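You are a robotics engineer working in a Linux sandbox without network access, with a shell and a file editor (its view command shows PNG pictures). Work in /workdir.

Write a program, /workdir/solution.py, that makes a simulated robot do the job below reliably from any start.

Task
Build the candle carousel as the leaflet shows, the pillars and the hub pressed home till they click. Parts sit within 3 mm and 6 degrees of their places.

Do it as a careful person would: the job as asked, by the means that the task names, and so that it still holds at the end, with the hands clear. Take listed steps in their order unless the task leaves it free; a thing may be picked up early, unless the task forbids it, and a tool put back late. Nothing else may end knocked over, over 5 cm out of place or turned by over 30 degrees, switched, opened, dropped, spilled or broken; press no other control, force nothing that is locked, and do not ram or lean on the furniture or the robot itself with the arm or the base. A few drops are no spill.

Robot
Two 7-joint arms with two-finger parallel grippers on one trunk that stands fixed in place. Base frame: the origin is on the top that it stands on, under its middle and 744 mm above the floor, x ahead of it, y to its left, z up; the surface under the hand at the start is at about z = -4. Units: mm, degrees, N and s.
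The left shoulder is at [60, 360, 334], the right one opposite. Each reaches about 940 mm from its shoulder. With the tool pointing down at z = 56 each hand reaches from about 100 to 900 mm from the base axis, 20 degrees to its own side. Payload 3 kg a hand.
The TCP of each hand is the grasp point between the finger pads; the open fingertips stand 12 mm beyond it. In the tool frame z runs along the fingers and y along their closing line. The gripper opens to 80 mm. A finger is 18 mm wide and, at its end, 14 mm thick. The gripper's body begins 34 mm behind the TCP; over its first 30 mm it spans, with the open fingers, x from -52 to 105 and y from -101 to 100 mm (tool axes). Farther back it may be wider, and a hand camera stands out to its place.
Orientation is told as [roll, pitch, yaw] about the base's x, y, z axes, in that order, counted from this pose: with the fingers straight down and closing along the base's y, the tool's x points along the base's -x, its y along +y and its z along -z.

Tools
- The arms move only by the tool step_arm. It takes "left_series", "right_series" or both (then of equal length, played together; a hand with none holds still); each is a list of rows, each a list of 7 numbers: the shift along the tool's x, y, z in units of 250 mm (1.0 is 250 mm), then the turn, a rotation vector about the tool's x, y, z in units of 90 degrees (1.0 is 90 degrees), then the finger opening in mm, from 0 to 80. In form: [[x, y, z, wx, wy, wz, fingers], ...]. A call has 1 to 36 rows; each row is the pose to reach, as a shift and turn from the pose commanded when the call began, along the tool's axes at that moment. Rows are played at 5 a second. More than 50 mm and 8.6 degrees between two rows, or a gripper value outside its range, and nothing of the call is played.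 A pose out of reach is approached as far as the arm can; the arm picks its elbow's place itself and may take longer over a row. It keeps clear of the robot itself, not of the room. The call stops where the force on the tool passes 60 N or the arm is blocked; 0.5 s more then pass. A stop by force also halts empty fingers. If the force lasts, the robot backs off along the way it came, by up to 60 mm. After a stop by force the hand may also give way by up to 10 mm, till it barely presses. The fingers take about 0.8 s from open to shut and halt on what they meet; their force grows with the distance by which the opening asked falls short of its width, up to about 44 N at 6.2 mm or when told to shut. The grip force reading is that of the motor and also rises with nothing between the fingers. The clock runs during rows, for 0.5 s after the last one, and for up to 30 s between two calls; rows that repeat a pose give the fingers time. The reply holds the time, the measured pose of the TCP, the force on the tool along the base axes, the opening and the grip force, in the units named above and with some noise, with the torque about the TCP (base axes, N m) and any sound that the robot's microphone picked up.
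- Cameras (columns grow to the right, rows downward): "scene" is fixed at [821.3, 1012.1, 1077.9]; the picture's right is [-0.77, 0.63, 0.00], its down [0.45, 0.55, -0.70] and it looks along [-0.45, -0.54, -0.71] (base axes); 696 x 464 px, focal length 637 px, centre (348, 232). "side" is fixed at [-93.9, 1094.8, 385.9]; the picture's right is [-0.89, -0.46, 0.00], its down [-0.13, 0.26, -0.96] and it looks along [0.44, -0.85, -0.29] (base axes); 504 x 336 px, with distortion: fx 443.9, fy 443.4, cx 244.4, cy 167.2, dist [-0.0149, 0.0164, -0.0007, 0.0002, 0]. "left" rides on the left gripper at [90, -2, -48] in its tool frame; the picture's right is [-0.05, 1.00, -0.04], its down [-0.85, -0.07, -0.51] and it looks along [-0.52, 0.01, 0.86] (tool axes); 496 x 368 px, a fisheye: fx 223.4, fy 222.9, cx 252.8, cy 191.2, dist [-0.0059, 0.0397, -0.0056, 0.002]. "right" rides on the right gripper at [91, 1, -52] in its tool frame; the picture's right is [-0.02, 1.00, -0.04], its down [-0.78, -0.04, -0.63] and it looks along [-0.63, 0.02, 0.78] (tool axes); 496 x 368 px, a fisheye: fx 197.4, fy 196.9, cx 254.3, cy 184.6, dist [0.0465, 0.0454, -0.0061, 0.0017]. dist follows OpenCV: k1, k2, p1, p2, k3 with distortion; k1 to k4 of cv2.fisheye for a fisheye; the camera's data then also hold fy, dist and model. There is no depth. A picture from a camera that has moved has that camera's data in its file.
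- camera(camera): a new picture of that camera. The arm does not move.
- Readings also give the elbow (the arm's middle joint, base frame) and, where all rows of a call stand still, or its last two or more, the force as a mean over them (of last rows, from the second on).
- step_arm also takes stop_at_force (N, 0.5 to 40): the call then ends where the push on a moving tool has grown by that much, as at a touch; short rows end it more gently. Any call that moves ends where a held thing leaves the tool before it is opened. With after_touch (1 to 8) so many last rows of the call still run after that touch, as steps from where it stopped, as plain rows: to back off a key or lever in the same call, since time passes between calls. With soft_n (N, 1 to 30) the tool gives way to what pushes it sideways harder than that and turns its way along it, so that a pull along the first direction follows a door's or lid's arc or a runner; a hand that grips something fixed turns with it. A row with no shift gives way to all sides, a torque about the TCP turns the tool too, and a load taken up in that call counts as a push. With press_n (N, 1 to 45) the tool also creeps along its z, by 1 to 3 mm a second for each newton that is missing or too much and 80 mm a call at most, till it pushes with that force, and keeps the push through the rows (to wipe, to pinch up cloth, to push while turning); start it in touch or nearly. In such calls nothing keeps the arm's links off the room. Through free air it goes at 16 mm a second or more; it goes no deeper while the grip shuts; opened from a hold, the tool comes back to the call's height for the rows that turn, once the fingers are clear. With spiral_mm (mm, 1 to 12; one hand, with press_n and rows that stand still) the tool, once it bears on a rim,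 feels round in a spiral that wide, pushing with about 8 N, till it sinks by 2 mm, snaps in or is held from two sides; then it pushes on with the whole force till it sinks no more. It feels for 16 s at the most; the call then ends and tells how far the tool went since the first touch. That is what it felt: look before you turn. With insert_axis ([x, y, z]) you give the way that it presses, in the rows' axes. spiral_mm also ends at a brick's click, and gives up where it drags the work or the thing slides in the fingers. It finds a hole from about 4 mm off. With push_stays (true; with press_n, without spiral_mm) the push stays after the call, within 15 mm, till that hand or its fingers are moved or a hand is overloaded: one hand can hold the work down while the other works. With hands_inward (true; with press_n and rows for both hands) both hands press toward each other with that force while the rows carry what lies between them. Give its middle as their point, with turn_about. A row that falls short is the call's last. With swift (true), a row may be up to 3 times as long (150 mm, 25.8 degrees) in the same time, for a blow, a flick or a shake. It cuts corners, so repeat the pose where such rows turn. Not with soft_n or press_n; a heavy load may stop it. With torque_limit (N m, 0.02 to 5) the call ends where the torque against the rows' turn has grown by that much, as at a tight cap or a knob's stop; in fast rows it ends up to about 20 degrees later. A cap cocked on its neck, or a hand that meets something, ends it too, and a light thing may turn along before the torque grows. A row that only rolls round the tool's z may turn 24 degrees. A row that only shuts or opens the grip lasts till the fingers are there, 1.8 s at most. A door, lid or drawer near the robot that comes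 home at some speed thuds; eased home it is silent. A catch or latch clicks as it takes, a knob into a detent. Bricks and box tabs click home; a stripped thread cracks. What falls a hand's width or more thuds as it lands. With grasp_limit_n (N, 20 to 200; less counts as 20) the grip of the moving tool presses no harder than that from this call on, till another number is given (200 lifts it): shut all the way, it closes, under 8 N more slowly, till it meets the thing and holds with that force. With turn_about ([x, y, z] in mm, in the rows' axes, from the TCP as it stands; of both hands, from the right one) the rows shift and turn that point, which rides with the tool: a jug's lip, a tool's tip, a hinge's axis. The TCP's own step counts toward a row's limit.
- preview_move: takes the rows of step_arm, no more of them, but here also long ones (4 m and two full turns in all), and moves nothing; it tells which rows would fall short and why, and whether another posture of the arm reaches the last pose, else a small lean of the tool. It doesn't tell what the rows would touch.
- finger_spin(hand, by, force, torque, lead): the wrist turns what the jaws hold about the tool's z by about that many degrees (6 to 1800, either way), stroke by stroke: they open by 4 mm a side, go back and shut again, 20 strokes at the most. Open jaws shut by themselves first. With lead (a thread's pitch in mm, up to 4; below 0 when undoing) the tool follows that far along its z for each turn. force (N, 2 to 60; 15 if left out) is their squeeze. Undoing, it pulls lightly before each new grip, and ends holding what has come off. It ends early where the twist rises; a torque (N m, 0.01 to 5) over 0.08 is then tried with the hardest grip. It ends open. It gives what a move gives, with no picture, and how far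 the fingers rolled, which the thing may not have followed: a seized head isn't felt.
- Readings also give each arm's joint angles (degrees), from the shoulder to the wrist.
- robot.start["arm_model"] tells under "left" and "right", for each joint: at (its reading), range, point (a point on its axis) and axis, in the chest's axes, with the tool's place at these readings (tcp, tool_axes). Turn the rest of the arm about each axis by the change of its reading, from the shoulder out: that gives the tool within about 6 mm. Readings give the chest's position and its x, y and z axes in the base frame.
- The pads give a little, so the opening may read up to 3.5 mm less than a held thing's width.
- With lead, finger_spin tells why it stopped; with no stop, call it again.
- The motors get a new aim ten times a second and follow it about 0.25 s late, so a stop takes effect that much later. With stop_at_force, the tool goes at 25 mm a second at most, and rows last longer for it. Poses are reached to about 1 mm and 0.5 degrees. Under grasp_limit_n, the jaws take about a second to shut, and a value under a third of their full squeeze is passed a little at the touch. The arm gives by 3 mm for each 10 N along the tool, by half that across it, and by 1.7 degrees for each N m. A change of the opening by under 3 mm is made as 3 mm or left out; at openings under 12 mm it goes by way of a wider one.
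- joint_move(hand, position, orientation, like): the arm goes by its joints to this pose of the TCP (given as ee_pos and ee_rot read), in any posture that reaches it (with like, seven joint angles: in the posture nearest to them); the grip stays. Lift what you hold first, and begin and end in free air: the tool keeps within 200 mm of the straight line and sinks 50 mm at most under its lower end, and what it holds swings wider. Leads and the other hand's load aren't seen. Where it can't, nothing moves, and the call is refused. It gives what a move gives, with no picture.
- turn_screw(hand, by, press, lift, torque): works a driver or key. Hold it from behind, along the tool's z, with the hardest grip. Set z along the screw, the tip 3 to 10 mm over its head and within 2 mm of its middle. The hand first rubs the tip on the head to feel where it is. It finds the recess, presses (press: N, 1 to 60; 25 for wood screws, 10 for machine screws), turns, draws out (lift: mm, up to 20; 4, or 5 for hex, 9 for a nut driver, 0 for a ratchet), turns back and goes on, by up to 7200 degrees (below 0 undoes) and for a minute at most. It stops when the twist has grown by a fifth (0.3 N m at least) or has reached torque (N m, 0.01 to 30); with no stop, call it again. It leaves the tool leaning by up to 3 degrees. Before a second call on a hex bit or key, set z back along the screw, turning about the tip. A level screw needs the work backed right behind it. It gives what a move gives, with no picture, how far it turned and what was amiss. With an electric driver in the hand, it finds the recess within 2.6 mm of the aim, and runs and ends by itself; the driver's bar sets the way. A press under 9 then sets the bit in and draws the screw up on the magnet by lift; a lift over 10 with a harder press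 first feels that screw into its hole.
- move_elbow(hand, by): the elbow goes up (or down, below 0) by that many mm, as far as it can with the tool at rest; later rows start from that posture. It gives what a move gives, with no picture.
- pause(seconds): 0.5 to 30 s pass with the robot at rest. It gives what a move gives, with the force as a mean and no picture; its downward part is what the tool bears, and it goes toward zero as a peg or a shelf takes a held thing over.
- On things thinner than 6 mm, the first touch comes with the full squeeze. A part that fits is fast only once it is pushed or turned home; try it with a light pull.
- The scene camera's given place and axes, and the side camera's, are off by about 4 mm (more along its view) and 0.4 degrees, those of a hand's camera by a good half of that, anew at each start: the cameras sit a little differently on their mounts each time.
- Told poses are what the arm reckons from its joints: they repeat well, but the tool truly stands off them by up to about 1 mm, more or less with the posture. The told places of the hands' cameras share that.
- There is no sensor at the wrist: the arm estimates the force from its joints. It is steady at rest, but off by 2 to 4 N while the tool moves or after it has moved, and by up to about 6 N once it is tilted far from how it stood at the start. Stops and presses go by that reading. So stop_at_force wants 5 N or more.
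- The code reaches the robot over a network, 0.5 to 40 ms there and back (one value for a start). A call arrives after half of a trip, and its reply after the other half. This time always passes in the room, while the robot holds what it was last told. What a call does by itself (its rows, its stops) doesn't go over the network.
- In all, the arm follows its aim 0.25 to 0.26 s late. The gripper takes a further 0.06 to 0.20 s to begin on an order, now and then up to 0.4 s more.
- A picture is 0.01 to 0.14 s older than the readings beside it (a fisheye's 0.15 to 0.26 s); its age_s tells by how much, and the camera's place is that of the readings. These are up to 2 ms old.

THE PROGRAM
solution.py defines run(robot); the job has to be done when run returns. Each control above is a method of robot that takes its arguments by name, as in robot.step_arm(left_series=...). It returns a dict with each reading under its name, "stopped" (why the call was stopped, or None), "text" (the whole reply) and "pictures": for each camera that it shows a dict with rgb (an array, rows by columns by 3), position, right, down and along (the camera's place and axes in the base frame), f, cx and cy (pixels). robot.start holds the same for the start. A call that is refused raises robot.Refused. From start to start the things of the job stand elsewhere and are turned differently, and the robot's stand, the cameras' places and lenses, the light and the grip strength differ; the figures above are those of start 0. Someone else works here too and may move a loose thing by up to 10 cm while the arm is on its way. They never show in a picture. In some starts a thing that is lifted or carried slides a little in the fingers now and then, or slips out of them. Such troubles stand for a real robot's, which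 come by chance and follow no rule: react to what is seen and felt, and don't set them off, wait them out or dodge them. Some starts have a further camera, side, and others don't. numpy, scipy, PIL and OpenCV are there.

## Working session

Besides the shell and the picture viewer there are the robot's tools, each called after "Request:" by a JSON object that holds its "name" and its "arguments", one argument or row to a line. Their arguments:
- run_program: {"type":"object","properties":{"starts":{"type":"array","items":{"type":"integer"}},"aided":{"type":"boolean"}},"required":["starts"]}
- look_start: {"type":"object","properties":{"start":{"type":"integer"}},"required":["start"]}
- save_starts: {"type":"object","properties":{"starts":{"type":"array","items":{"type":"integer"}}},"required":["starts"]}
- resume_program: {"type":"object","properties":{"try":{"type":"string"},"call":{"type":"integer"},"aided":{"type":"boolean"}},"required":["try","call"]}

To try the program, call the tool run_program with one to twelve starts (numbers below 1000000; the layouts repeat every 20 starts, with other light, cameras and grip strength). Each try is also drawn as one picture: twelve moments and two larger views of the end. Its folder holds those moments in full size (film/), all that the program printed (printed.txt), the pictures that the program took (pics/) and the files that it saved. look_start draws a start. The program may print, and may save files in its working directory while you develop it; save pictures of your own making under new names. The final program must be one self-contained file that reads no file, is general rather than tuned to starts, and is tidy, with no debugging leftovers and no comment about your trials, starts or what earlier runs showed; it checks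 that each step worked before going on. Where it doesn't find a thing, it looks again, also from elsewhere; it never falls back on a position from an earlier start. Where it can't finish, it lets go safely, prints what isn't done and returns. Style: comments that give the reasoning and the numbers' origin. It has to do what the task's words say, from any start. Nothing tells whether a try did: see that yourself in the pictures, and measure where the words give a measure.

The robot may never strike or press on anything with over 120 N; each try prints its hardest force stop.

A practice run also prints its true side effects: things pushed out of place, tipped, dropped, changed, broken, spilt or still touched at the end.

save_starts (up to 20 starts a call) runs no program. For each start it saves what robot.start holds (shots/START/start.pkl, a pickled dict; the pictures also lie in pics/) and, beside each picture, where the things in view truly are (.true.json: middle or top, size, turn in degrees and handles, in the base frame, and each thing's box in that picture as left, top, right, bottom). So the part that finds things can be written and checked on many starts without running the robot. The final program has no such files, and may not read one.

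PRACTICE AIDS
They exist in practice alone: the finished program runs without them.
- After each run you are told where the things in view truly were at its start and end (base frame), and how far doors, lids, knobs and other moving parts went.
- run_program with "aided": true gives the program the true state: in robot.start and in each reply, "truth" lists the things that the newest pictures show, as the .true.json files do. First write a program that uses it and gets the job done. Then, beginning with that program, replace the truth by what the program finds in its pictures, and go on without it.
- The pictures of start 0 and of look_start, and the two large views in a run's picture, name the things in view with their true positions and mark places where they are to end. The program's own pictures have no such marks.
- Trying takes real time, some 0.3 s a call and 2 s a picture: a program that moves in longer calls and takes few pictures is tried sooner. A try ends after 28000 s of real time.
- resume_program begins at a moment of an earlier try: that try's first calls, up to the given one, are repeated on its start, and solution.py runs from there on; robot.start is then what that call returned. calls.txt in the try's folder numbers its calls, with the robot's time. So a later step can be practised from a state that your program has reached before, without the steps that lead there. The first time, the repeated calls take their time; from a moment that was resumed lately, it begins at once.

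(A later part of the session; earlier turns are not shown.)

```bash
cd /workdir; grep camera runs/048_start70/calls.txt | awk '$1>200 && $1<560 {printf "%s ", $1}'; rm -f v/a.png; python3 dev/pics.py 048_start70:226,361,520,534; grep '!!\|passed' runs/048_start70/printed.txt | awk -F'[][ ]' '$2>1216' | sed 's/  */ /g' | cut -c1-120 | head -30
```

```text
204 209 217 220 226 232 235 241 245 256 259 268 275 279 292 295 302 307 318 321 326 332 343 346 354 358 361 366 375 378 385 389 392 400 409 412 418 424 433 436 441 446 457 461 468 470 474 487 493 502 507 511 514 517 520 523 531 534 538 546 549 552 [1356 1722s] !! FORCED DROP vane [ 473. -368. 150.]
[1360 1727s] !! vane: the vane left the fingers
[1511 1901s] !! vane: it was put down, as this grip leads nowhere
[1533 1928s] !! vane: the fingers shut to 6.5 mm
[1560 1961s] !! vane: it was put down, as this grip leads nowhere
[1571 1977s] !! the vane is not where it was
[1583 2000s] !! vane: something was moved
[1605 2030s] !! vane: it was put down, as this grip leads nowhere
[1617 2048s] >> step_arm stopped in row 2 (right hand): the force on the tool passed its limit at 60 N (the readings are
[1618 2050s] !! vane: the right arm stopped: stopped in row 2 (right hand): the force on the tool passed its limit at 60
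[1628 2065s] >> step_arm stopped in row 4 (right hand): the force on the tool passed its limit at 75 N (the readings are
[1629 2066s] !! vane: the right arm stopped: stopped in row 4 (right hand): the force on the tool passed its limit at 75
[1639 2084s] >> step_arm stopped in row 4 (right hand): the force on the tool passed its limit at 80 N (the readings are
[1640 2086s] !! vane: the right arm stopped: stopped in row 4 (right hand): the force on the tool passed its limit at 80
[1650 2101s] >> step_arm stopped in row 4 (right hand): the force on the tool passed its limit at 79 N (the readings are
[1651 2103s] !! vane: the right arm stopped: stopped in row 4 (right hand): the force on the tool passed its limit at 79
[1661 2120s] >> step_arm stopped in row 2 (right hand): the force on the tool passed its limit at 60 N (the readings are
[1662 2122s] !! vane: the right arm stopped: stopped in row 2 (right hand): the force on the tool passed its limit at 60
[1677 2144s] !! vane: the fingers touched something on their way down
[1708 2185s] !! vane: it was put down, as this grip leads nowhere
[1733 2218s] !! vane: the fingers shut to 0.0 mm
[1763 2254s] !! vane: it was put down, as this grip leads nowhere
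[1793 2294s] !! vane: it was put down, as this grip leads nowhere
[1825 2334s] !! vane: it was put down, as this grip leads nowhere
[1825 2334s] !! GAVE UP vane it was put down, as this grip leads nowhere
[1850 2372s] !! Not done: it was put down, as this grip leads nowhere; not mounted: vane
```

View /workdir/v/a.png

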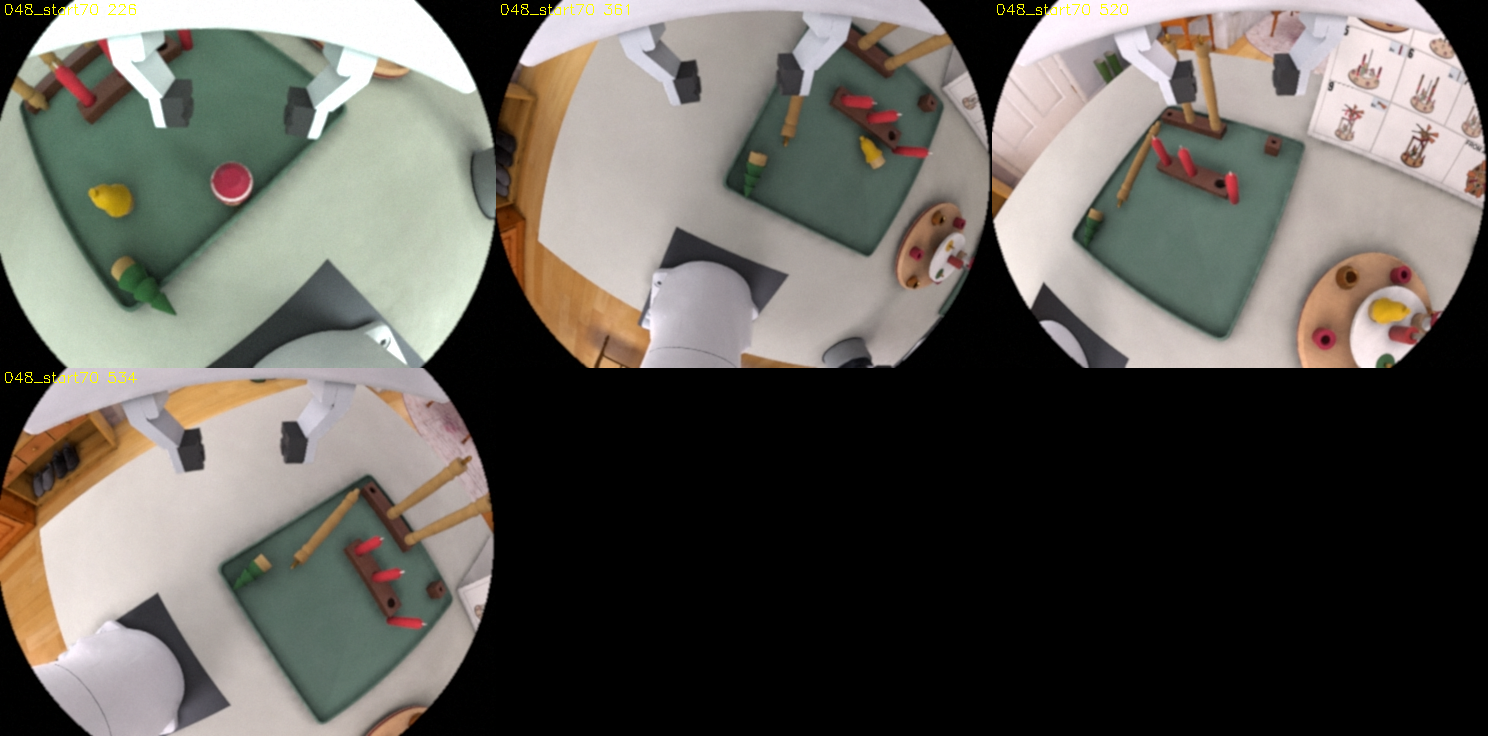

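```bash
cd /workdir; for r in 048_start70 048_start64 043_start30 043_start21 043_start22 042_start21; do echo -n "$r: "; grep -B1 "touched something" $r/printed.txt runs/$r/printed.txt 2>/dev/null | grep "feel miss" | sed 's/.*txt-\[\([0-9]*\) .*miss \[\([^]]*\)\].*/\1:\2/; s/  */ /g' | awk '{printf "%s:%s ", $1, $NF}' | sed 's/:[-0-9.]*:/:/g'; echo; done; dev/pp.sh 048_start70 1356 1380 170 | grep -v "search vane {} \[\]"; dev/pp.sh 048_start70 1480 1630 170 | grep -v "search vane {} \[\]\|feel miss"
```

```text
048_start70: 369:11.3 403:14.9 526:7.3 541:5.7 555:8.3 569:8.2 584:5.7 598:8. 612:8.1 627:5.8 641:35.3 656:7.3 671:8.6 686:7.9 701:7.6 717:6. 733:7. 1015:6.8 1676:4.5 
048_start64: 287:10.7 302:10.6 
043_start30: 103:14.4 117:12.8 
043_start21: 107:5.8 
043_start22: 194:14.2 
042_start21: 136:13.9 
[1356 1722s] !! FORCED DROP vane [ 473. -368. 150.]
[1360 1727s] !! vane: the vane left the fingers
[1366 1733s] search vane {'fallen': True} [('[ 504.2 -336.6 42.6] lean 169.0 yaw 36.7', 0.94)] 1.7s
[1366 1733s] PICK vane right [ 407. -475. 44.] yaw -52 tilt 1 cost 3.1 q [-18. 2. -1. 161. 2. 18. 32.] cpu 246
[1370 1741s] sight vane agr 0.98 n 154 d [-0.3 -0.2 0.8] rot [ 0.4 0.5 -0.4] |  [-0.8 0.2 -0.6] foot 10.0 tilt 2 yaw -53.0
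[1372 1744s] feel miss [ 0.5 0.3 -0. ] dF [-0.2 -0.3 -1.3]
[1374 1745s] sight vane agr 0.99 n 342 d [0. 0.4 0.4] rot [ 0.4 -0.5 -0.1] |  [-0.6 -0.1 -1. ] foot 10.0 tilt 2 yaw -53.0
 
[1488 1875s] sight crown agr 0.96 n 106 d [ 0.4 -0.4 -0.7] rot [ 0.1 -0.3 0.2] in seat [-0.2 -0.2 -0.5] lean 0.5 yaw -120.0 |  [-29.1 -9.8 -0.9] foot 178.0 tilt 0 yaw -13
[1488 1875s] sight hub agr 0.67 n 1114 d [ 0.6 -0.8 -0.4] rot [ 0. 0.2 -0.7] in seat [-0.4 0.8 0.7] lean 0.6 yaw 178.0 
[1488 1875s] check vane agr 0.95 n 117 in seat [ 0.3 0.2 -0. ] lean 2.0 yaw -0.2 |  [ 0.1 0.3 -0.3] foot 227.0 tilt 1 yaw -164.0
[1488 1875s] PICK vane right [ 504. -337. 39.] yaw 84 tilt 0 cost 2.8 q [ 3. 12. -0. 148. -0. 21. -81.] cpu 271
[1494 1884s] sight vane agr 0.97 n 173 d [ 0.6 -1.7 -1.3] rot [ 6.7 1.1 -1.5] |  [-1.2 -2.1 1.6] foot -1.0 tilt 173 yaw 36.0
[1498 1888s] sight vane agr 0.96 n 283 d [-0.3 -2.2 3.4] rot [-0.9 0.3 0.7] |  [-0.5 0. -1.3] foot -1.0 tilt 173 yaw 36.0
[1504 1895s] width 9.5 exp 11.0
[1511 1901s] !! vane: it was put down, as this grip leads nowhere
[1518 1911s] search vane {} [('[ 639.5 -235.4 13.5] lean 1.7 yaw 142.4', 0.67)] 1.2s
[1518 1911s] PICK vane right [ 506. -333. 40.] yaw 66 tilt 10 cost 2.2 q [ 3. 13. 1. 144. -18. 30. -45.] cpu 274
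[1522 1917s] sight vane agr 0.98 n 124 d [-0.3 2.5 -1.4] rot [-1.9 -2.1 0.5] |  [-1.8 -1.6 1.1] foot -12.0 tilt 154 yaw 37.0
[1526 1921s] sight vane agr 0.92 n 255 d [-0.5 -1.4 3.5] rot [-0.1 1. 0.1] |  [-0.9 -0.2 -1.8] foot -12.0 tilt 154 yaw 37.0
[1533 1928s] !! vane: the fingers shut to 6.5 mm
[1539 1936s] search vane {'fallen': True} [('[ 506.4 -339.6 39.3] lean 175.3 yaw 66.8', 0.91)] 1.7s
[1539 1936s] PICK vane right [ 506. -341. 36.] yaw 90 tilt -0 cost 4.4 q [ 2. 12. -0. 147. -0. 20. -88.] cpu 279
[1543 1944s] sight vane agr 0.95 n 119 d [0.5 3.4 2.1] rot [-1.1 1.3 -0.8] |  [-1.3 -1.8 1.3] foot -1.0 tilt 173 yaw 66.0
[1547 1948s] sight vane agr 0.88 n 225 d [ 0. -2. 2.8] rot [-0.5 0.1 0.3] |  [-1.1 0.3 -1.1] foot -1.0 tilt 173 yaw 66.0
[1553 1954s] width 6.8 exp 11.0
[1560 1961s] !! vane: it was put down, as this grip leads nowhere
[1567 1971s] search vane {} [('[ 503.8 -343.5 -0.1] lean 9.4 yaw 89.8', 0.9)] 0.2s
[1567 1971s] PICK vane right [ 507. -337. 39.] yaw 90 tilt -0 cost 1.2 q [ 3. 12. -0. 147. -0. 21. -87.] cpu 282
[1571 1977s] !! the vane is not where it was
[1577 1986s] search vane {} [('[ 612.6 -175.5 14. ] lean 3.2 yaw 142.0', 0.62)] 1.3s
[1577 1986s] search vane {'fallen': True} [('[ 610.9 -343.7 -4.8] lean 31.7 yaw 86.2', 0.63)] 5.4s
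[1583 2000s] search vane {'fallen': True} [('[ 627.5 -342.2 3.8] lean 83.0 yaw 93.2', 0.96)] 2.8s
[1583 2000s] !! vane: something was moved
[1583 2000s] PICK vane right [ 612. -343. 14.] yaw 78 tilt -10 cost 2.8 q [ 1. 26. 1. 127. 22. 27. -96.] cpu 296
[1589 2013s] sight vane agr 0.96 n 158 d [-1.3 2.2 -0.9] rot [ 0.9 -0.4 0.2] |  [-0.2 -2.3 0.3] foot -13.0 tilt 83 yaw 93.0
[1595 2019s] sight vane agr 0.95 n 340 d [-0.2 -1.7 2. ] rot [-0.6 0.4 -0. ] |  [-0. -0.6 -1.4] foot -13.0 tilt 83 yaw 93.0
[1601 2025s] width 28.1 exp 33.0
[1605 2030s] !! vane: it was put down, as this grip leads nowhere
[1613 2041s] search vane {} [('[ 600. -338.8 12.8] lean 3.0 yaw 75.8', 0.55)] 1.5s
[1613 2041s] PICK vane right [ 626. -344. 17.] yaw -13 tilt 6 cost 15.6 q [ 0. 28. 0. 120. 14. 37. 1.] cpu 299
[1618 2050s] !! vane: the right arm stopped: stopped in row 2 (right hand): the force on the tool passed its limit at 60 N (the readings are from after the stop); the com
[1625 2058s] search vane {} [('[ 603.4 -332.9 13.3] lean 2.1 yaw 76.4', 0.55)] 1.3s
[1625 2058s] PICK vane right [ 625. -344. 16.] yaw 166 tilt -6 cost 15.1 q [ 0. 28. 0. 120. 14. 38. -178.] cpu 301
[1629 2066s] !! vane: the right arm stopped: stopped in row 4 (right hand): the force on the tool passed its limit at 75 N (the readings are from after the stop); the com
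 
```

```bash
cd /workdir; python3 dev/calls.py 048_start70 right 1613 1630 | cut -c1-110; rm -f v/a.png; python3 dev/pics.py 048_start70:1577,1613,1625
```

```text
1614 step_ 597.1 -311.5 212.1 F -0.9 -1.4 1.5 w 24.0 q 7 8 -2 128 1 44 -52 [0.0, 0.0, 0.0]
1615 step_ 597.7 -310.7 292.5 F 0.5 -1.0 -0.8 w 24.0 q 7 1 -2 123 0 56 -51 [-0.7, 0.5, -80.2]
1616 joint 626.3 -343.9 240.2 F -0.2 -1.8 0.0 w 24.0 q 1 12 -2 117 10 57 6 
1617 step_ 626.5 -342.3 228.6 F -0.2 0.0 1.8 w 24.0 q 1 12 -2 118 11 55 6 [-16.9, -20.1, 158.1] stops so far: 
1618 pause 626.3 -342.7 228.7 F -0.4 -0.1 1.4 w 24.0 q 1 12 -2 118 11 55 6  stops so far: 1, the hardest at 60
1619 step_ 626.6 -342.2 268.9 F -1.1 -0.6 -2.1 w 24.0 q 1 9 -2 115 10 60 7 [4.2, 5.4, -39.5] stops so far: 1, 
1620 joint 593.7 -269.5 276.3 F 1.0 -2.6 0.2 w 24.0 q 9 2 0 124 0 53 54  stops so far: 1, the hardest at 60 N
1621 pause 593.8 -269.7 276.2 F 1.0 -2.6 0.2 w 24.0 q 9 2 0 124 0 53 54  stops so far: 1, the hardest at 60 N
1623 joint 595.8 -331.5 276.2 F 0.1 -0.3 -1.2 w 24.0 q 4 2 -1 125 0 53 -53  stops so far: 1, the hardest at 60
1624 pause 595.9 -331.5 276.2 F 0.0 -0.3 -1.1 w 24.0 q 4 2 -1 125 0 53 -53  stops so far: 1, the hardest at 60
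1626 step_ 596.5 -331.0 356.5 F 0.2 -1.1 -0.3 w 24.0 q 4 -3 -1 118 0 64 -53 [-0.3, -0.4, -80.1] stops so far: 
1627 joint 625.5 -343.5 238.7 F 0.0 -0.5 0.5 w 24.0 q -2 12 2 117 10 56 -173  stops so far: 1, the hardest at 
1628 step_ 633.1 -342.4 220.3 F -0.4 -0.3 -0.7 w 24.0 q -2 13 0 120 18 50 -182 [17.7, 20.6, 157.5] stops so fa
1629 pause 632.8 -341.9 220.8 F -0.6 -0.3 1.8 w 24.0 q -1 13 0 119 17 50 -181  stops so far: 2, the hardest at
1630 step_ 632.7 -340.8 259.6 F 0.1 -0.4 -1.1 w 24.0 q -1 10 0 118 16 55 -179 [-2.5, -9.7, -38.7] stops so far
```

View /workdir/v/a.png

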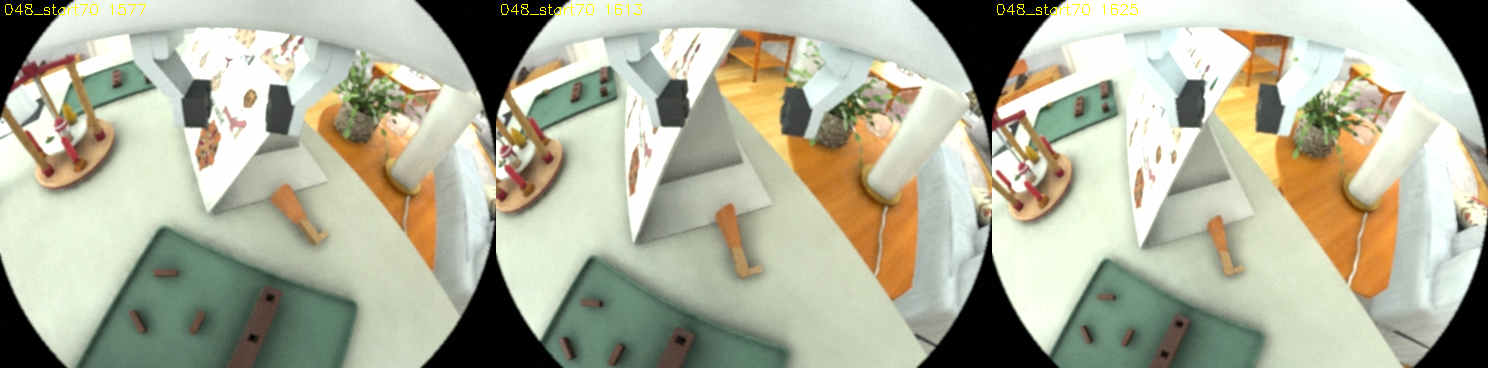

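```bash
cd /workdir/dev; cat > t74.py <<'E'
from views import views
import lab,pickle
G,b,V=views('048_start70',1613); globals().update({k:v for k,v in G.items() if k not in('print','__name__','run','views')})
np.set_printoptions(precision=1,suppress=True,linewidth=200)
w=b.world; t=w.the('leaflet'); arm=b.arms[1]; print(P(t.pose),t.shape.scale,[ (x['name'],x['centre'],x['size'],x['yaw']) for x in V[1613].truth if 'leaf' in x['name']])
L=pickle.load(open('/workdir/runs/048_start70/log.pkl','rb'))
balls=w.obstacles([u for u in w.things if u is not t])
for n in (1616,1617,1628,1639,1661):
    arm.read(L[n][2]); print(n,[round(arm.gap(arm.hand(24),shifted(arm.pose,-UP*z),balls),1) for z in (0,5,10,20,40,80,120,160,200)])
ims=[]
for n in (1577,1613,1625):
    v=V[n]; im=v.raw[:,:,::-1].copy(); im=cv2.resize(im,None,fx=1.3,fy=1.3)
    for p in v.pixels(balls[:,:3]): cv2.circle(im,(int(p[0]*1.3),int(p[1]*1.3)),1,(255,0,0),-1)
    ims.append(im[::-1,::-1][:,100:550])
lab.save(ims,'/workdir/v/a.png')
E
rm -f ../v/a.png; python3 t74.py
```

```text
[549.5 -66.    1.1] lean 0.0 yaw -2.9 1.03 []
1616 [np.float64(27.7), np.float64(26.0), np.float64(24.7), np.float64(20.6), np.float64(10.1), np.float64(-8.2), np.float64(-25.1), np.float64(-23.0), np.float64(-4.9)]
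1617 [np.float64(23.8), np.float64(21.3), np.float64(18.8), np.float64(14.8), np.float64(4.6), np.float64(-15.1), np.float64(-26.5), np.float64(-18.0), np.float64(-0.0)]
1628 [np.float64(21.2), np.float64(21.7), np.float64(18.6), np.float64(14.1), np.float64(4.4), np.float64(-15.9), np.float64(-28.2), np.float64(-15.9), np.float64(0.4)]
1639 [np.float64(22.7), np.float64(22.0), np.float64(19.8), np.float64(14.2), np.float64(4.8), np.float64(-16.1), np.float64(-28.6), np.float64(-16.9), np.float64(0.1)]
1661 [np.float64(23.9), np.float64(21.4), np.float64(18.9), np.float64(13.8), np.float64(5.1), np.float64(-16.3), np.float64(-27.7), np.float64(-16.3), np.float64(0.8)]
```

View /workdir/v/a.png

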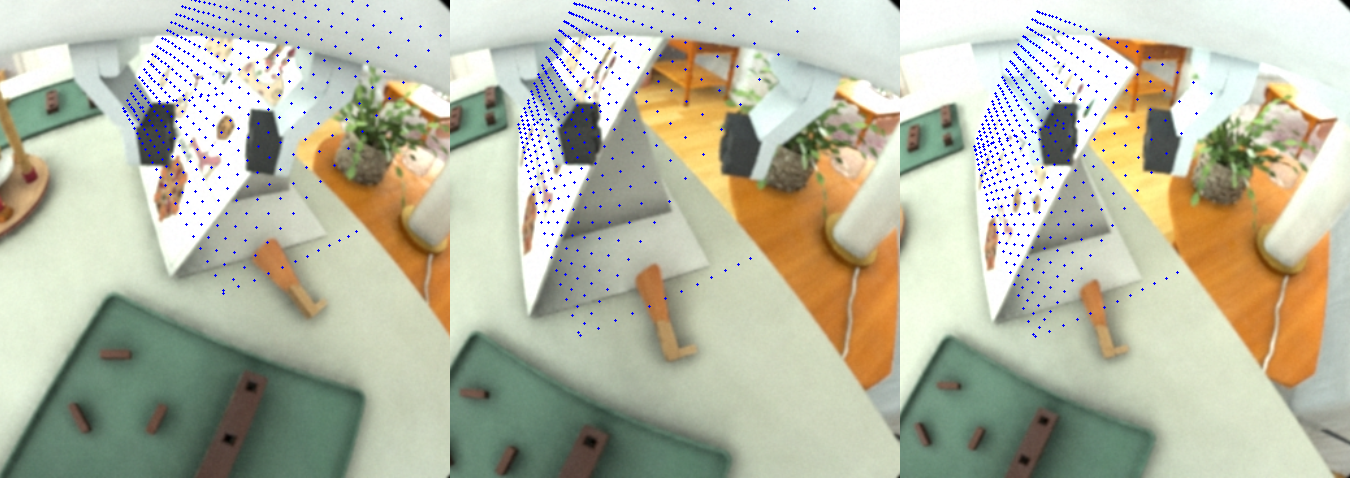

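```bash
cd /workdir/dev; for d in ../runs/04[2478]_*; do echo -n "$(basename $d | sed s/start//) "; grep "search leaflet" $d/printed.txt | grep -o "\[[^][]*\] lean[^)]*)" | sed "s/lean 0.0 yaw//; s/  */ /g; s/[]'),[]//g" | sort -k5 -n | tail -1 | awk '{printf "%d %d %d a%s", $1,$2,$4,$5}'; echo " n$(grep -c 'search leaflet' $d/printed.txt)"; done | awk '{split($1,a,"_"); print a[2]%20, $0}' | sort -n | awk '{k=$1; $1=""; if(k!=p) printf "\n%s:",k; p=k; printf "%s;",$0}'
```

```text
 044_40 n7; 048_60 n7;
1: 042_21 n3; 044_41 n7; 048_61 n7;
2: 044_42 n7; 048_62 n7;
3: 044_43 n7; 048_63 n7;
4: 044_44 n7; 048_64 n1;
5: 042_25 n7; 044_45 n7; 048_65 n7;
6: 044_46 n7; 048_66 n7;
7: 042_7 n5; 044_7 n5; 047_47 n7; 047_67 n7;
8: 044_48 n7; 048_68 n7;
9: 044_49 n7; 047_69 n7;
10: 042_30 n7; 047_50 n7; 048_70 n7;
11: 042_31 n7; 047_51 n7; 048_71 n7;
12: 042_32 n7; 047_52 n7;
13: 042_33 n7; 047_53 n7;
14: 042_34 n7; 047_54 n7;
15: 042_35 n7; 047_55 n5;
16: 042_36 n1; 044_56 n2;
17: 042_37 n7; 047_57 n7;
18: 042_38 n7; 047_58 n7;
19: 044_39 n7; 047_59 n7;
```

```bash
cd /workdir/dev; cat > t75.py <<'E'
import glob,re,collections
R=collections.defaultdict(list)
for d in sorted(glob.glob('/workdir/runs/04[2478]_*')):
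    s=int(d.split('start')[1]); f=[]
    for l in open(d+'/printed.txt'):
        if 'search leaflet' in l:
            m=re.search(r"\('\[([^]]*)\] lean \S+ yaw (\S+)', ([\d.]+)",l)
            if m: f.append((float(m[3]),[round(float(x)) for x in m[1].split()[:2]],round(float(m[2]))))
    if f: R[s%20].append(f'{s}:{max(f)}')
for k in sorted(R): print(k,*R[k])
E
python3 t75.py; grep "search leaflet" ../runs/048_start70/printed.txt | cut -c1-120
```

```text
[28 34s]   search leaflet {} [[552.0, -75.0, 1.0]] 1.7s
[28 34s]   search leaflet {} [[551.0, -71.0, 1.0]] 1.6s
[28 34s]   search leaflet {} [[550.0, -67.0, 1.0]] 1.6s
[28 34s]   search leaflet {} [] 1.4s
[28 34s]   search leaflet {} [] 1.3s
[28 34s]   search leaflet {} [] 1.2s
[28 34s]   search leaflet {} [] 1.3s
```

```bash
cd /workdir/dev; cat > t76.py <<'E'
import sys,lab,pickle
from views import views
ims=[]
for run in sys.argv[1:]:
    G,b,V=views(run); globals().update({k:v for k,v in G.items() if k not in('print','__name__','run','views')})
    w=b.world; t=w.the('leaflet'); vs=[V[n] for n in sorted(V)[:8]]
    s=w.sight_loose('leaflet',vs,t.pose,[t]); print(run,P(t.pose),t.shape.scale,round(s.agreement,2),s.count)
    v=nearest(vs,t.middle,1)[0]; im=v.raw[:,:,::-1].copy()
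    pts=np.vstack([grid([0],range(-207,208,9),(0,297)),grid([0],(-207,207),range(0,297,9))])
    for p in v.pixels(apply(t.pose,apply(SHEET,pts)*t.shape.scale)): cv2.circle(im,(int(p[0]),int(p[1])),1,(255,0,0),-1)
    c=v.pixels(t.middle).astype(int); x0=np.clip(c[0]-190,0,496-380); y0=np.clip(c[1]-100,0,368-200); im=im[y0:y0+200,x0:x0+380].copy()
    cv2.putText(im,run,(3,14),0,.5,(0,0,255)); ims.append(im); del V,vs
lab.save(ims,'/workdir/v/a.png')
E
rm -f ../v/a.png; OMP_NUM_THREADS=1 python3 t76.py 048_start{60,61,62,63,64,65,66,68,70,71} 047_start{50,52}
```

```text
048_start60 [571.2 173.5  -3.2] lean 0.0 yaw -5.7 0.97 0.73 419
048_start61 [533.5  44.4  -1. ] lean 0.0 yaw -2.4 1.03 0.71 1200
048_start62 [559.8  23.4   1.8] lean 0.0 yaw 6.1 1.03 0.76 863
048_start63 [556.5 -14.1  -5.4] lean 0.0 yaw 3.2 1.0 0.75 567
048_start64 [ 558.8 -127.6   -1.4] lean 0.0 yaw -5.6 0.97 0.87 198
048_start65 [545.5 -95.4  -4.6] lean 0.0 yaw -3.5 0.97 0.75 1047
048_start66 [531.6  20.1  -3. ] lean 0.0 yaw 2.0 1.06 0.78 937
048_start68 [553.8 -33.5  -4.3] lean 0.0 yaw -0.4 1.03 0.7 758
048_start70 [549.5 -66.    1.1] lean 0.0 yaw -2.9 1.03 0.73 1522
048_start71 [545.2  22.   -0.1] lean 0.0 yaw 6.2 1.0 0.71 876
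047_start50 [549.  -64.2   2.2] lean 0.0 yaw -2.9 1.03 0.7 1516
047_start52 [538.1   9.3  -5.3] lean 0.0 yaw 6.0 0.97 0.76 1669
```

View /workdir/v/a.png

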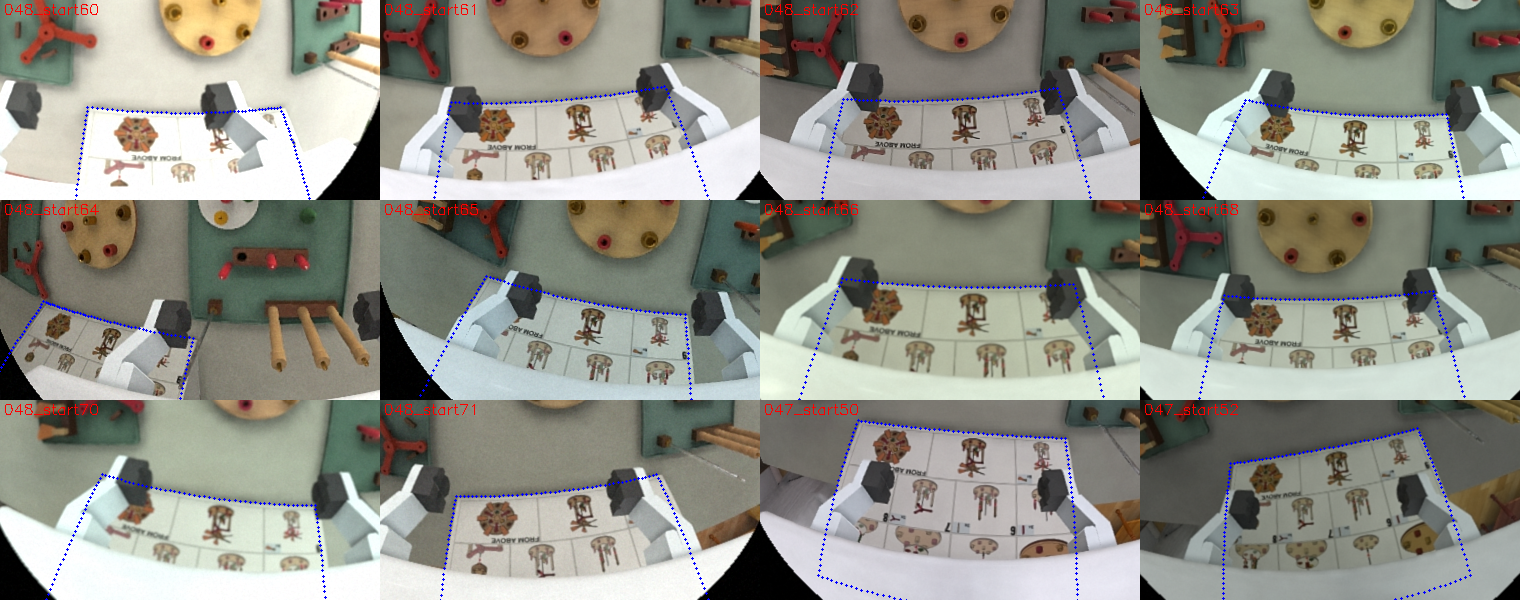

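```bash
cd /workdir/dev; cat > t77.py <<'E'
import sys,lab,pickle
from views import views
for run in sys.argv[2:]:
    G,b,V=views(run); globals().update({k:v for k,v in G.items() if k not in('print','__name__','run','views')})
    w=b.world; t=w.the('leaflet'); out=[]
    ns=[n for n in sorted(V) if len(Outline(V[n],t.shape,t.pose).points)>250]
    k=int(sys.argv[1]); groups=[g for g in np.array_split(ns,k) if len(g)]
    for g in groups if k>8 else groups[-1:]:
        g=g[np.unique(np.linspace(0,len(g)-1,5).astype(int))]
        s=Sighting([(t.shape,np.eye(4))],[V[n] for n in g],t.pose,(15,15,0,0,0,6),[],None,15)
        out.append(f'{g[0]}-{g[-1]}:{s.agreement:.2f},{norm((s.pose-t.pose)[:3,3]):.0f}mm')
    print(run,*out); del V
E
OMP_NUM_THREADS=1 python3 t77.py 16 048_start70;  OMP_NUM_THREADS=1 python3 t77.py 6 $(cd ../runs; ls -d 047*) | tr '\n' ';'
```

```text
048_start70 11-79:0.73,1mm 83-474:0.70,2mm 830-990:0.45,3mm 996-1046:0.68,1mm 1050-1194:0.69,2mm 1201-1298:0.67,1mm 1305-1398:0.56,2mm 1405-1436:0.42,1mm 1442-1536:0.39,2mm 1564-1583:0.08,6mm 1609-1625:0.09,10mm 1634-1647:0.13,11mm 1656-1669:0.19,12mm 1682-1715:0.17,10mm 1737-1770:0.19,11mm 1798-1837:0.18,10mm
047_start47 907-979:0.59,1mm;047_start50 942-1021:0.56,2mm;047_start51 808-869:0.64,1mm;047_start52 833-984:0.72,1mm;047_start53 796-918:0.45,4mm;047_start54 914-972:0.51,1mm;047_start55 843-973:0.54,1mm;047_start57 813-898:0.63,1mm;047_start58 853-1017:0.39,3mm;047_start59 907-973:0.69,3mm;047_start67 782-949:0.60,1mm;047_start69 803-881:0.62,2mm;
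```

```bash
cd /workdir; python3 dev/calls.py 048_start70 right 1552 1576 | cut -c1-100;  python3 dev/calls.py 048_start70 right 1500 1513 | cut -c1-100
```

```text
1552 step_ 505.6 -339.4 40.7 F 0.4 -0.7 0.0 w 6.8 q 4 20 -1 145 -4 16 -83 [0.0, 0.0, 0.0]
1553 step_ 506.3 -338.9 70.7 F 0.1 -1.2 -2.1 w 6.8 q 3 15 0 146 -4 20 -83 [0.8, 0.7, -30.0]
1554 step_ 505.4 -339.6 53.0 F 0.0 -0.5 -0.1 w 6.8 q 3 18 -1 146 -4 18 -83 [0.0, 0.3, 18.0]
1555 step_ 505.2 -339.5 53.1 F 0.1 -0.6 -0.1 w 6.8 q 3 18 -1 146 -4 18 -83 [-0.2, -0.2, 0.3]
1556 step_ 505.2 -339.5 52.0 F 0.5 -0.5 0.1 w 6.8 q 3 18 -1 146 -4 17 -83 [-0.1, -0.4, 0.4]
1557 step_ 506.2 -339.0 53.1 F 0.0 -1.1 -0.6 w 6.8 q 3 18 -1 146 -4 18 -83 [-0.1, -0.4, -0.7]
1558 step_ 506.1 -339.9 39.8 F 0.8 -1.3 3.7 w 6.5 q 3 21 0 145 -4 16 -83 [0.0, 0.3, 14.4]
1559 step_ 506.1 -339.9 38.6 F 0.7 -1.3 0.2 w 22.7 q 3 21 -1 145 -5 16 -83 [0.0, 0.0, 0.0]
1560 step_ 505.8 -339.1 69.9 F 1.2 -0.8 -1.4 w 22.7 q 3 15 -1 146 -5 20 -82 [-0.0, 0.8, -32.1]
1561 step_ 505.9 -338.8 110.5 F 0.4 -1.4 -1.6 w 22.7 q 3 8 0 147 -4 26 -83 [1.3, 0.7, -39.9]
1562 joint 514.6 -289.5 211.4 F -0.6 -2.2 -0.9 w 22.7 q 9 -4 0 144 0 41 52 
1563 pause 514.6 -289.5 211.2 F -0.6 -2.2 -0.8 w 22.7 q 9 -4 0 144 0 41 52 
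1565 joint 512.8 -312.0 211.1 F 0.3 -0.9 0.0 w 22.7 q 12 -5 -6 144 -1 41 -50 
1566 pause 512.7 -312.1 211.0 F 0.4 -0.9 -0.1 w 22.7 q 12 -5 -6 144 -1 41 -50 
1568 step_ 512.8 -312.1 211.0 F 0.4 -0.9 -0.1 w 25.7 q 12 -5 -6 144 -1 41 -50 [0.0, 0.0, 0.0]
1569 joint 507.0 -336.3 89.1 F 0.0 -2.7 1.5 w 25.7 q 2 12 1 147 0 21 -87 
1570 pause 507.2 -336.3 89.5 F -0.1 -2.8 1.4 w 25.7 q 2 12 1 147 0 21 -87 
1572 joint 498.9 -286.5 211.5 F -0.4 -1.6 -1.9 w 25.7 q 11 -7 -1 146 0 40 52 
1573 pause 498.9 -286.4 211.3 F -0.2 -1.5 -1.8 w 25.7 q 11 -7 -1 146 0 40 52 
1575 joint 497.4 -309.4 211.2 F 0.3 -0.1 0.9 w 25.7 q 10 -7 -4 147 -1 40 -51 
1576 pause 497.3 -309.5 211.3 F 0.5 -0.2 0.8 w 25.7 q 10 -7 -4 147 -1 40 -51 
1500 step_ 503.9 -340.8 41.3 F -0.3 -1.2 -0.2 w 25.1 q -4 20 6 146 14 16 -95 [-0.5, 0.6, 0.3]
1501 step_ 503.8 -341.0 41.2 F -0.4 -1.1 -0.2 w 25.1 q -4 20 6 146 14 16 -95 [-0.2, -0.2, -0.2]
1502 step_ 504.7 -340.3 41.3 F -0.6 -1.3 -0.5 w 25.1 q -4 20 6 145 14 16 -95 [-0.5, -0.3, -0.3]
1503 step_ 504.8 -340.3 41.4 F -0.4 -1.7 -0.1 w 9.5 q -4 20 6 145 14 16 -95 [0.0, 0.0, 0.0]
1504 step_ 504.4 -340.4 71.4 F 0.2 -1.4 -1.7 w 9.5 q -4 15 6 146 13 20 -94 [-3.1, 0.9, -29.8]
1505 step_ 504.8 -339.7 53.8 F -0.5 -1.7 0.2 w 9.5 q -4 18 6 146 14 17 -94 [1.7, -0.9, 17.9]
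1506 step_ 505.2 -340.4 53.6 F -0.7 -1.3 -0.4 w 9.5 q -4 18 6 146 14 17 -94 [0.6, -0.1, 0.3]
1507 step_ 505.1 -340.3 53.6 F -0.7 -1.2 -0.4 w 9.5 q -4 18 6 146 14 17 -94 [-0.0, 0.4, 0.2]
1508 step_ 504.3 -340.9 52.5 F 0.0 -1.8 0.2 w 9.5 q -4 18 6 146 14 17 -94 [0.1, 0.3, 0.2]
1509 step_ 505.1 -340.2 41.0 F -2.2 -2.4 3.6 w 9.5 q -4 20 7 145 14 16 -95 [0.7, -0.8, 13.1]
1510 step_ 505.1 -340.0 39.7 F 0.5 -1.8 0.3 w 25.4 q -4 21 7 145 14 15 -95 [0.0, 0.0, 0.0]
1511 step_ 504.6 -340.3 71.9 F 0.1 -1.0 -1.7 w 25.4 q -4 15 6 146 13 20 -94 [-2.8, 1.6, -31.5]
1512 step_ 505.0 -340.1 112.3 F 1.0 -0.7 -0.9 w 25.4 q -4 8 6 147 12 26 -92 [-4.7, 0.6, -40.1]
1513 joint 529.0 -304.9 211.9 F -0.4 -1.8 -2.1 w 25.4 q 4 -2 2 141 0 41 51 
```

```bash
cd /workdir/dev; cat > t78.py <<'E'
import sys,lab,pickle
from views import views
G,b,V=views('048_start70'); globals().update({k:v for k,v in G.items() if k not in('print','__name__','run','views')})
w=b.world; t=w.the('leaflet'); ims=[]
for n in sorted(V):
    if 1300<n<1590:
        s=Sighting([(t.shape,np.eye(4))],[V[n]],t.pose,(3,3,0,0,0,1),[],None,5); print(n,f'{s.agreement:.2f}/{s.count}',end='; ')
for n in (1515,1539,1564):
    v=V[n]; im=v.raw[:,:,::-1].copy()
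    pts=np.vstack([grid([0],range(-207,208,9),(0,297)),grid([0],(-207,207),range(0,297,9))])
    for p in v.pixels(apply(t.pose,apply(SHEET,pts)*t.shape.scale)): cv2.circle(im,(int(p[0]),int(p[1])),1,(255,0,0),-1)
    ims.append(im[::-1,::-1])
lab.save(ims,'/workdir/v/a.png')
E
rm -f ../v/a.png; OMP_NUM_THREADS=1 python3 t78.py
```

```text
1305 0.64/454; 1318 0.59/481; 1323 0.74/181; 1327 0.74/49; 1338 0.71/185; 1342 0.00/0; 1346 0.00/0; 1354 0.00/0; 1363 0.42/212; 1366 0.74/230; 1370 0.00/0; 1374 0.00/0; 1382 0.00/0; 1387 0.51/360; 1390 0.49/354; 1394 0.41/225; 1398 0.48/357; 1405 0.49/358; 1410 0.00/0; 1414 0.00/0; 1420 0.00/0; 1425 0.36/437; 1428 0.56/385; 1432 0.42/525; 1436 0.28/408; 1442 0.41/454; 1447 0.00/0; 1451 0.00/0; 1458 0.00/0; 1464 0.73/86; 1467 0.00/0; 1471 0.89/24; 1478 0.77/79; 1488 0.77/92; 1494 0.78/170; 1498 0.79/132; 1515 0.56/351; 1518 0.64/270; 1522 0.72/124; 1526 0.58/27; 1536 0.10/349; 1539 0.02/224; 1543 0.24/154; 1547 0.07/50; 1564 0.08/362; 1567 0.05/209; 1571 0.25/169; 1574 0.07/351; 1577 0.06/214; 1580 0.09/421; 1583 0.03/373; 1589 0.04/22; 
```

View /workdir/v/a.png

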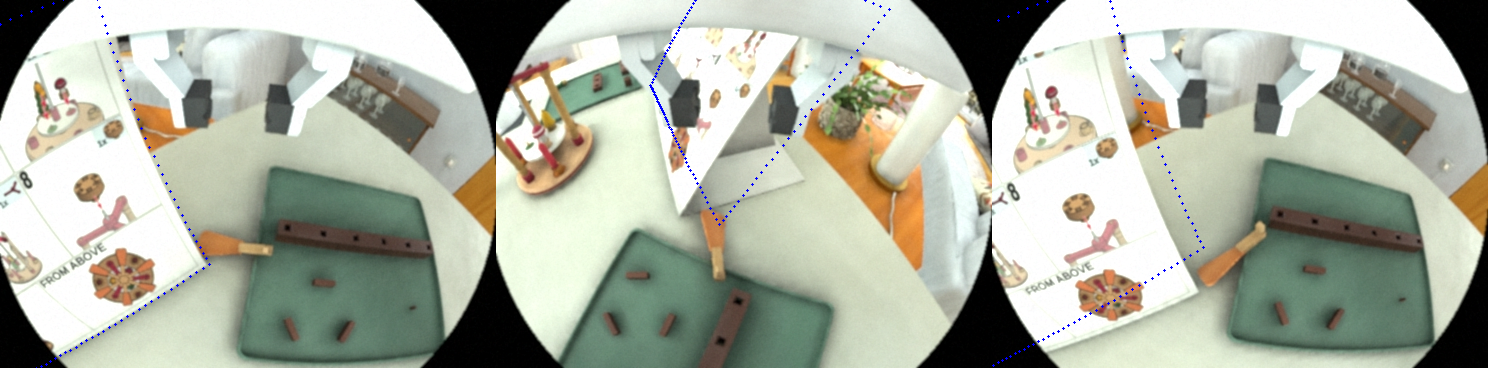

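```bash
cd /workdir/dev && python3 - <<'E'
from ed import *
span('i_plan','''        self.tool, self.cost, hand = subject.pose @ grasp''','''        wrist = apply(self.tool''','''        self.tool, self.cost, self.hand = subject.pose @ grasp, np.inf, arm.hand(opening)
        self.depth = 12  # how far the fingertips reach past the point that they are to hold
        loose = isinstance(subject, Thing) and subject.parent is None
        if loose:  # a part that lies flat is taken with the very tips, which just clear its ground
            sunk = max(subject.skin[:, 2].min() + 1 - apply(self.tool, self.hand.skin)[:, 2].min(), 0)
            if sunk > 13:
                return
            self.tool, self.depth = shifted(self.tool, UP * sunk), self.depth - sunk
            self.grasp = inverse(subject.pose) @ self.tool
''')
sub('i_plan','body = apply(self.tool, hand.skin[hand.skin[:, 2] < -30])','body = apply(self.tool, self.hand.skin[self.hand.skin[:, 2] < -30])')
sub('i_plan','gap = min(arm.gap(hand, self.tool, balls)','gap = min(arm.gap(self.hand, self.tool, balls)')
sub('i_plan','''                if shift[:2].any() and arm.gap(arm.hand(40), T, self.balls) < 2:
''','''                if arm.gap(self.hand, T, self.balls) < 0 or (shift[:2].any() and arm.gap(arm.hand(40), T, self.balls) < 2):
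''')
sub('k_build','''            if short > (5 if lying else 2):
''','''            if short > (max(stand.depth - 3, 5) if lying else 2):  # from a tray's rim the tips may still reach it
''')
span('i_plan','''    """A move that sets the held part, as it was lying''','''    thing, base, balls''','''    """A move that sets the held part, as it was lying, on the bare table: between the trays or around the right one.

    Its pick is the one to follow, for which there has to be room too, and best all round, as it may tip or roll.
    """
''')
span('i_plan','''    for x, y, yaw in product(range(180, 601, 30)''','''    return cheapest(moves, NO_MOVE)''','''    tall = balls[balls[:, 2] > world.table + 35]
    for x, y, yaw in product(range(180, 581, 40), (30, *range(0, int(world.right_edge) + 60, -45)), range(0, 360, 30)):
        seat = Seat(thing.kind, base, inverse(base.pose) @ upright((x, y, world.table), yaw) @ lying, 0, 360)
        if arm.gap(thing.shape, seat.pose, balls) > 15:
            place = Stand(arm, seat, inverse(thing.local), arm.width + 16, 50, balls)
            pick = Stand(arm, seat, again, grip.opening, 50, balls)
            room = (norm(tall[:, :2] - (x, y)) - tall[:, 3]).min()
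            moves.append(Move(place.cost + pick.cost + max(200 - room, 0) / 20, pick, place, grip))
''')
sub('g_world','''        self.surveyed = False
''','''        self.surveyed = False
        self.right_edge = 0.0  # the table reaches at least to this y
''')
sub('j_survey','''        world.surveyed = True
''','''        world.surveyed, world.right_edge = True, world.the("tray").skin[:, 1].min() - 200
''')
E
grep -n "def upgrade" -A12 *.py | head -30; cd ..; grep -n "FORCED DROP hub" runs/048*/printed.txt | cut -c1-100; for r in 64 65; do grep "search hub\|!!" runs/048_start$r/printed.txt | tail -22 | grep -v "\[\] " | sed 's/  */ /g' | cut -c1-130; done
```

```text
hooks.py:111:def upgrade(s):
hooks.py-112-    w=s.world
hooks.py-113-    for o,d in [(s,dict(tray_way_back=None)),(w,dict(failures=[]))]+[(a,dict(known_width=a.width,barred=np.zeros((0,4)))) for a in s.arms]+[(t.shape,dict(scale=1)) for t in w.things]:
hooks.py-114-        for k,v in d.items(): o.__dict__.setdefault(k,v)
hooks.py-115-    w.resize(w.scale)
hooks.py-116-    if s.source:
hooks.py-117-        for g in [SIDE_GRIP,*sum(FOOT_GRIPS.values(),[])]:
hooks.py-118-            if repr(g)==repr(s.source.grip): s.source=s.source._replace(grip=g)
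hooks.py-119-    if not w.all('tray'):
hooks.py-120-        v=min((t for t in w.all('vane') if t.parent is None),key=lambda t:t.pose[0,3]); yaw=bearing(v.pose[:3,0])+90
hooks.py-121-        w.things.append(Thing('tray',w.shapes['tray'],upright(vec(*v.pose[:2,3],w.table)+polar(125*w.scale,yaw),yaw)))
hooks.py-122-real_run=run
hooks.py-123-def run(robot):
--
kinsim.py:5:exec(compile(open(p).read(),p,'exec')); exec(H[H.index('class Un('):H.index('def snap(')]); exec(H[H.index('def upgrade('):H.index('real_run=')])
kinsim.py-6-import builtins; np.set_printoptions(suppress=True,precision=1,linewidth=200)
kinsim.py-7-LAY={}
kinsim.py-8-for f in sorted(glob.glob('/workdir/runs/019_*/snaps.pkl')+glob.glob('/workdir/runs/02[16]_*/snaps.pkl')+glob.glob('/workdir/runs/033_*/snaps.pkl')): LAY[int(f.split('start')[1].split('/')[0])%20]=f
kinsim.py-9-MODE=sys.argv[3] if len(sys.argv)>3 else ''; V='v' in sys.argv[3:]
kinsim.py-10-class Fake:
kinsim.py-11-    class Refused(Exception): pass
kinsim.py-12-    def reply(s,stopped=None):
kinsim.py-13-        o={'stopped':stopped}
kinsim.py-14-        for a in B.arms:
kinsim.py-15-            T=s.T[a.name]; o.update({a.name+'_ee_rot':Rotation.from_matrix(T[:3,:3]@FINGERS_DOWN).as_euler('xyz',degrees=True),a.name+'_ee_pos':T[:3,3],a.name+'_joint angles':s.q[a.name],a.name+'_wrist_force':(0,0,0),a.name+'_gripper_width':s.w[a.name]})
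kinsim.py-16-        return o
kinsim.py-17-    def pause(s,seconds): return s.reply()
runs/048_start64/printed.txt:320:[840 1111s] !! FORCED DROP hub [ 361. -235.  235.]
runs/048_start65/printed.txt:272:[707 857s] !! FORCED DROP hub [ 266. -254.  120.]
runs/048_start70/printed.txt:477:[1161 1523s] !! FORCED DROP hub [ 228. -298.  125.]
[266 362s] !! FORCED DROP toadstool [374. 18. 242.]
[270 369s] !! toadstool: the toadstool left the fingers
[288 402s] !! toadstool: the fingers touched something on their way down
[303 426s] !! toadstool: the fingers touched something on their way down
[366 570s] !! toadstool: it was put down, as this grip leads nowhere
[483 724s] !! FORCED DROP candle [430. 89. 230.]
[487 729s] !! candle: the candle left the fingers
[840 1111s] !! FORCED DROP hub [ 361. -235. 235.]
[844 1117s] !! hub: the hub left the fingers
[945 1294s] !! hub: the hub was not found
[945 1294s] !! GAVE UP hub the hub was not found
[947 1323s] !! Not done: the hub was not found; not mounted: hub, vane, vane, vane, vane, vane, vane
[121 185s] !! side spindle agr 0.88 n 237 tcp [1. 0.4 0.3] rot [0.2 0.1 0. ] foot [ 1.3 -0.1 0.3] w 5.5 | true mid-mine [ 0.5 -0.7
[244 338s] !! FORCED DROP bell [285. 357. 136.]
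[248 343s] !! toadstool: the bell left the fingers
[376 507s] !! FORCED DROP candle [374. 177. 123.]
[380 512s] !! candle: the candle left the fingers
[707 857s] !! FORCED DROP hub [ 266. -254. 120.]
[711 863s] !! hub: the hub left the fingers
[722 883s] search hub {} [('[ 268.2 -255. -2. ] lean 0.0 yaw 48.7', 0.97)] 0.1s
[728 896s] !! the hub is not where it was
[775 975s] search hub {'fallen': True} [('[454.2 299.8 16.6] lean 69.0 yaw -114.4', 0.59)] 15.1s
[831 1085s] !! hub: the hub was not found
[831 1085s] !! GAVE UP hub the hub was not found
[833 1116s] !! Not done: the hub was not found; not mounted: hub, vane, vane, vane, vane, vane, vane
```

```bash
cd /workdir; sed -i "s/^real_run=run/    w.__dict__.setdefault('right_edge',w.the('tray').skin[:,1].min()-200)\nreal_run=run/" dev/hooks.py; dev/pp.sh 048_start65 707 790 150 | grep -v '\[\] '; grep camera runs/048_start65/calls.txt | awk '$1>700 && $1<800 {printf "%s ", $1}'; grep camera runs/048_start64/calls.txt | awk '$1>840 && $1<900 {printf "%s ", $1}'; cd dev; cat > t79.py <<'E'
import pickle
for r in ('048_start64','048_start65'):
    L=pickle.load(open(f'/workdir/runs/{r}/log.pkl','rb')); last=None
    for i,(nm,a,o) in enumerate(L):
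        if i>700 and nm=='camera':
            h=[t['centre'] for t in o.get('truth') or [] if 'hub' in t['name']]
            if h and h!=last: print(r,i,h); last=h
E
python3 t79.py
```

```text
[707 857s] !! FORCED DROP hub [ 266. -254. 120.]
[711 863s] !! hub: the hub left the fingers
[722 883s] search hub {} [('[ 268.2 -255. -2. ] lean 0.0 yaw 48.7', 0.97)] 0.1s
[722 883s] PICK hub left [ 268. -255. 30.] yaw -116 tilt -10 cost 3.6 q [ 69. 35. 1. 111. 14. 28. -59.] cpu 108
[728 896s] !! the hub is not where it was
[775 975s] search hub {'fallen': True} [('[454.2 299.8 16.6] lean 69.0 yaw -114.4', 0.59)] 15.1s
 
703 717 722 728 733 738 743 747 752 755 758 761 766 769 772 775 780 783 786 789 794 797 848 853 857 861 866 869 872 875 880 883 886 889 894 897 
```

```bash
cd /workdir; rm -f v/a.png; python3 dev/pics.py 048_start65:722,728,738 048_start64:848,853,872
```

```text
(no output)
```

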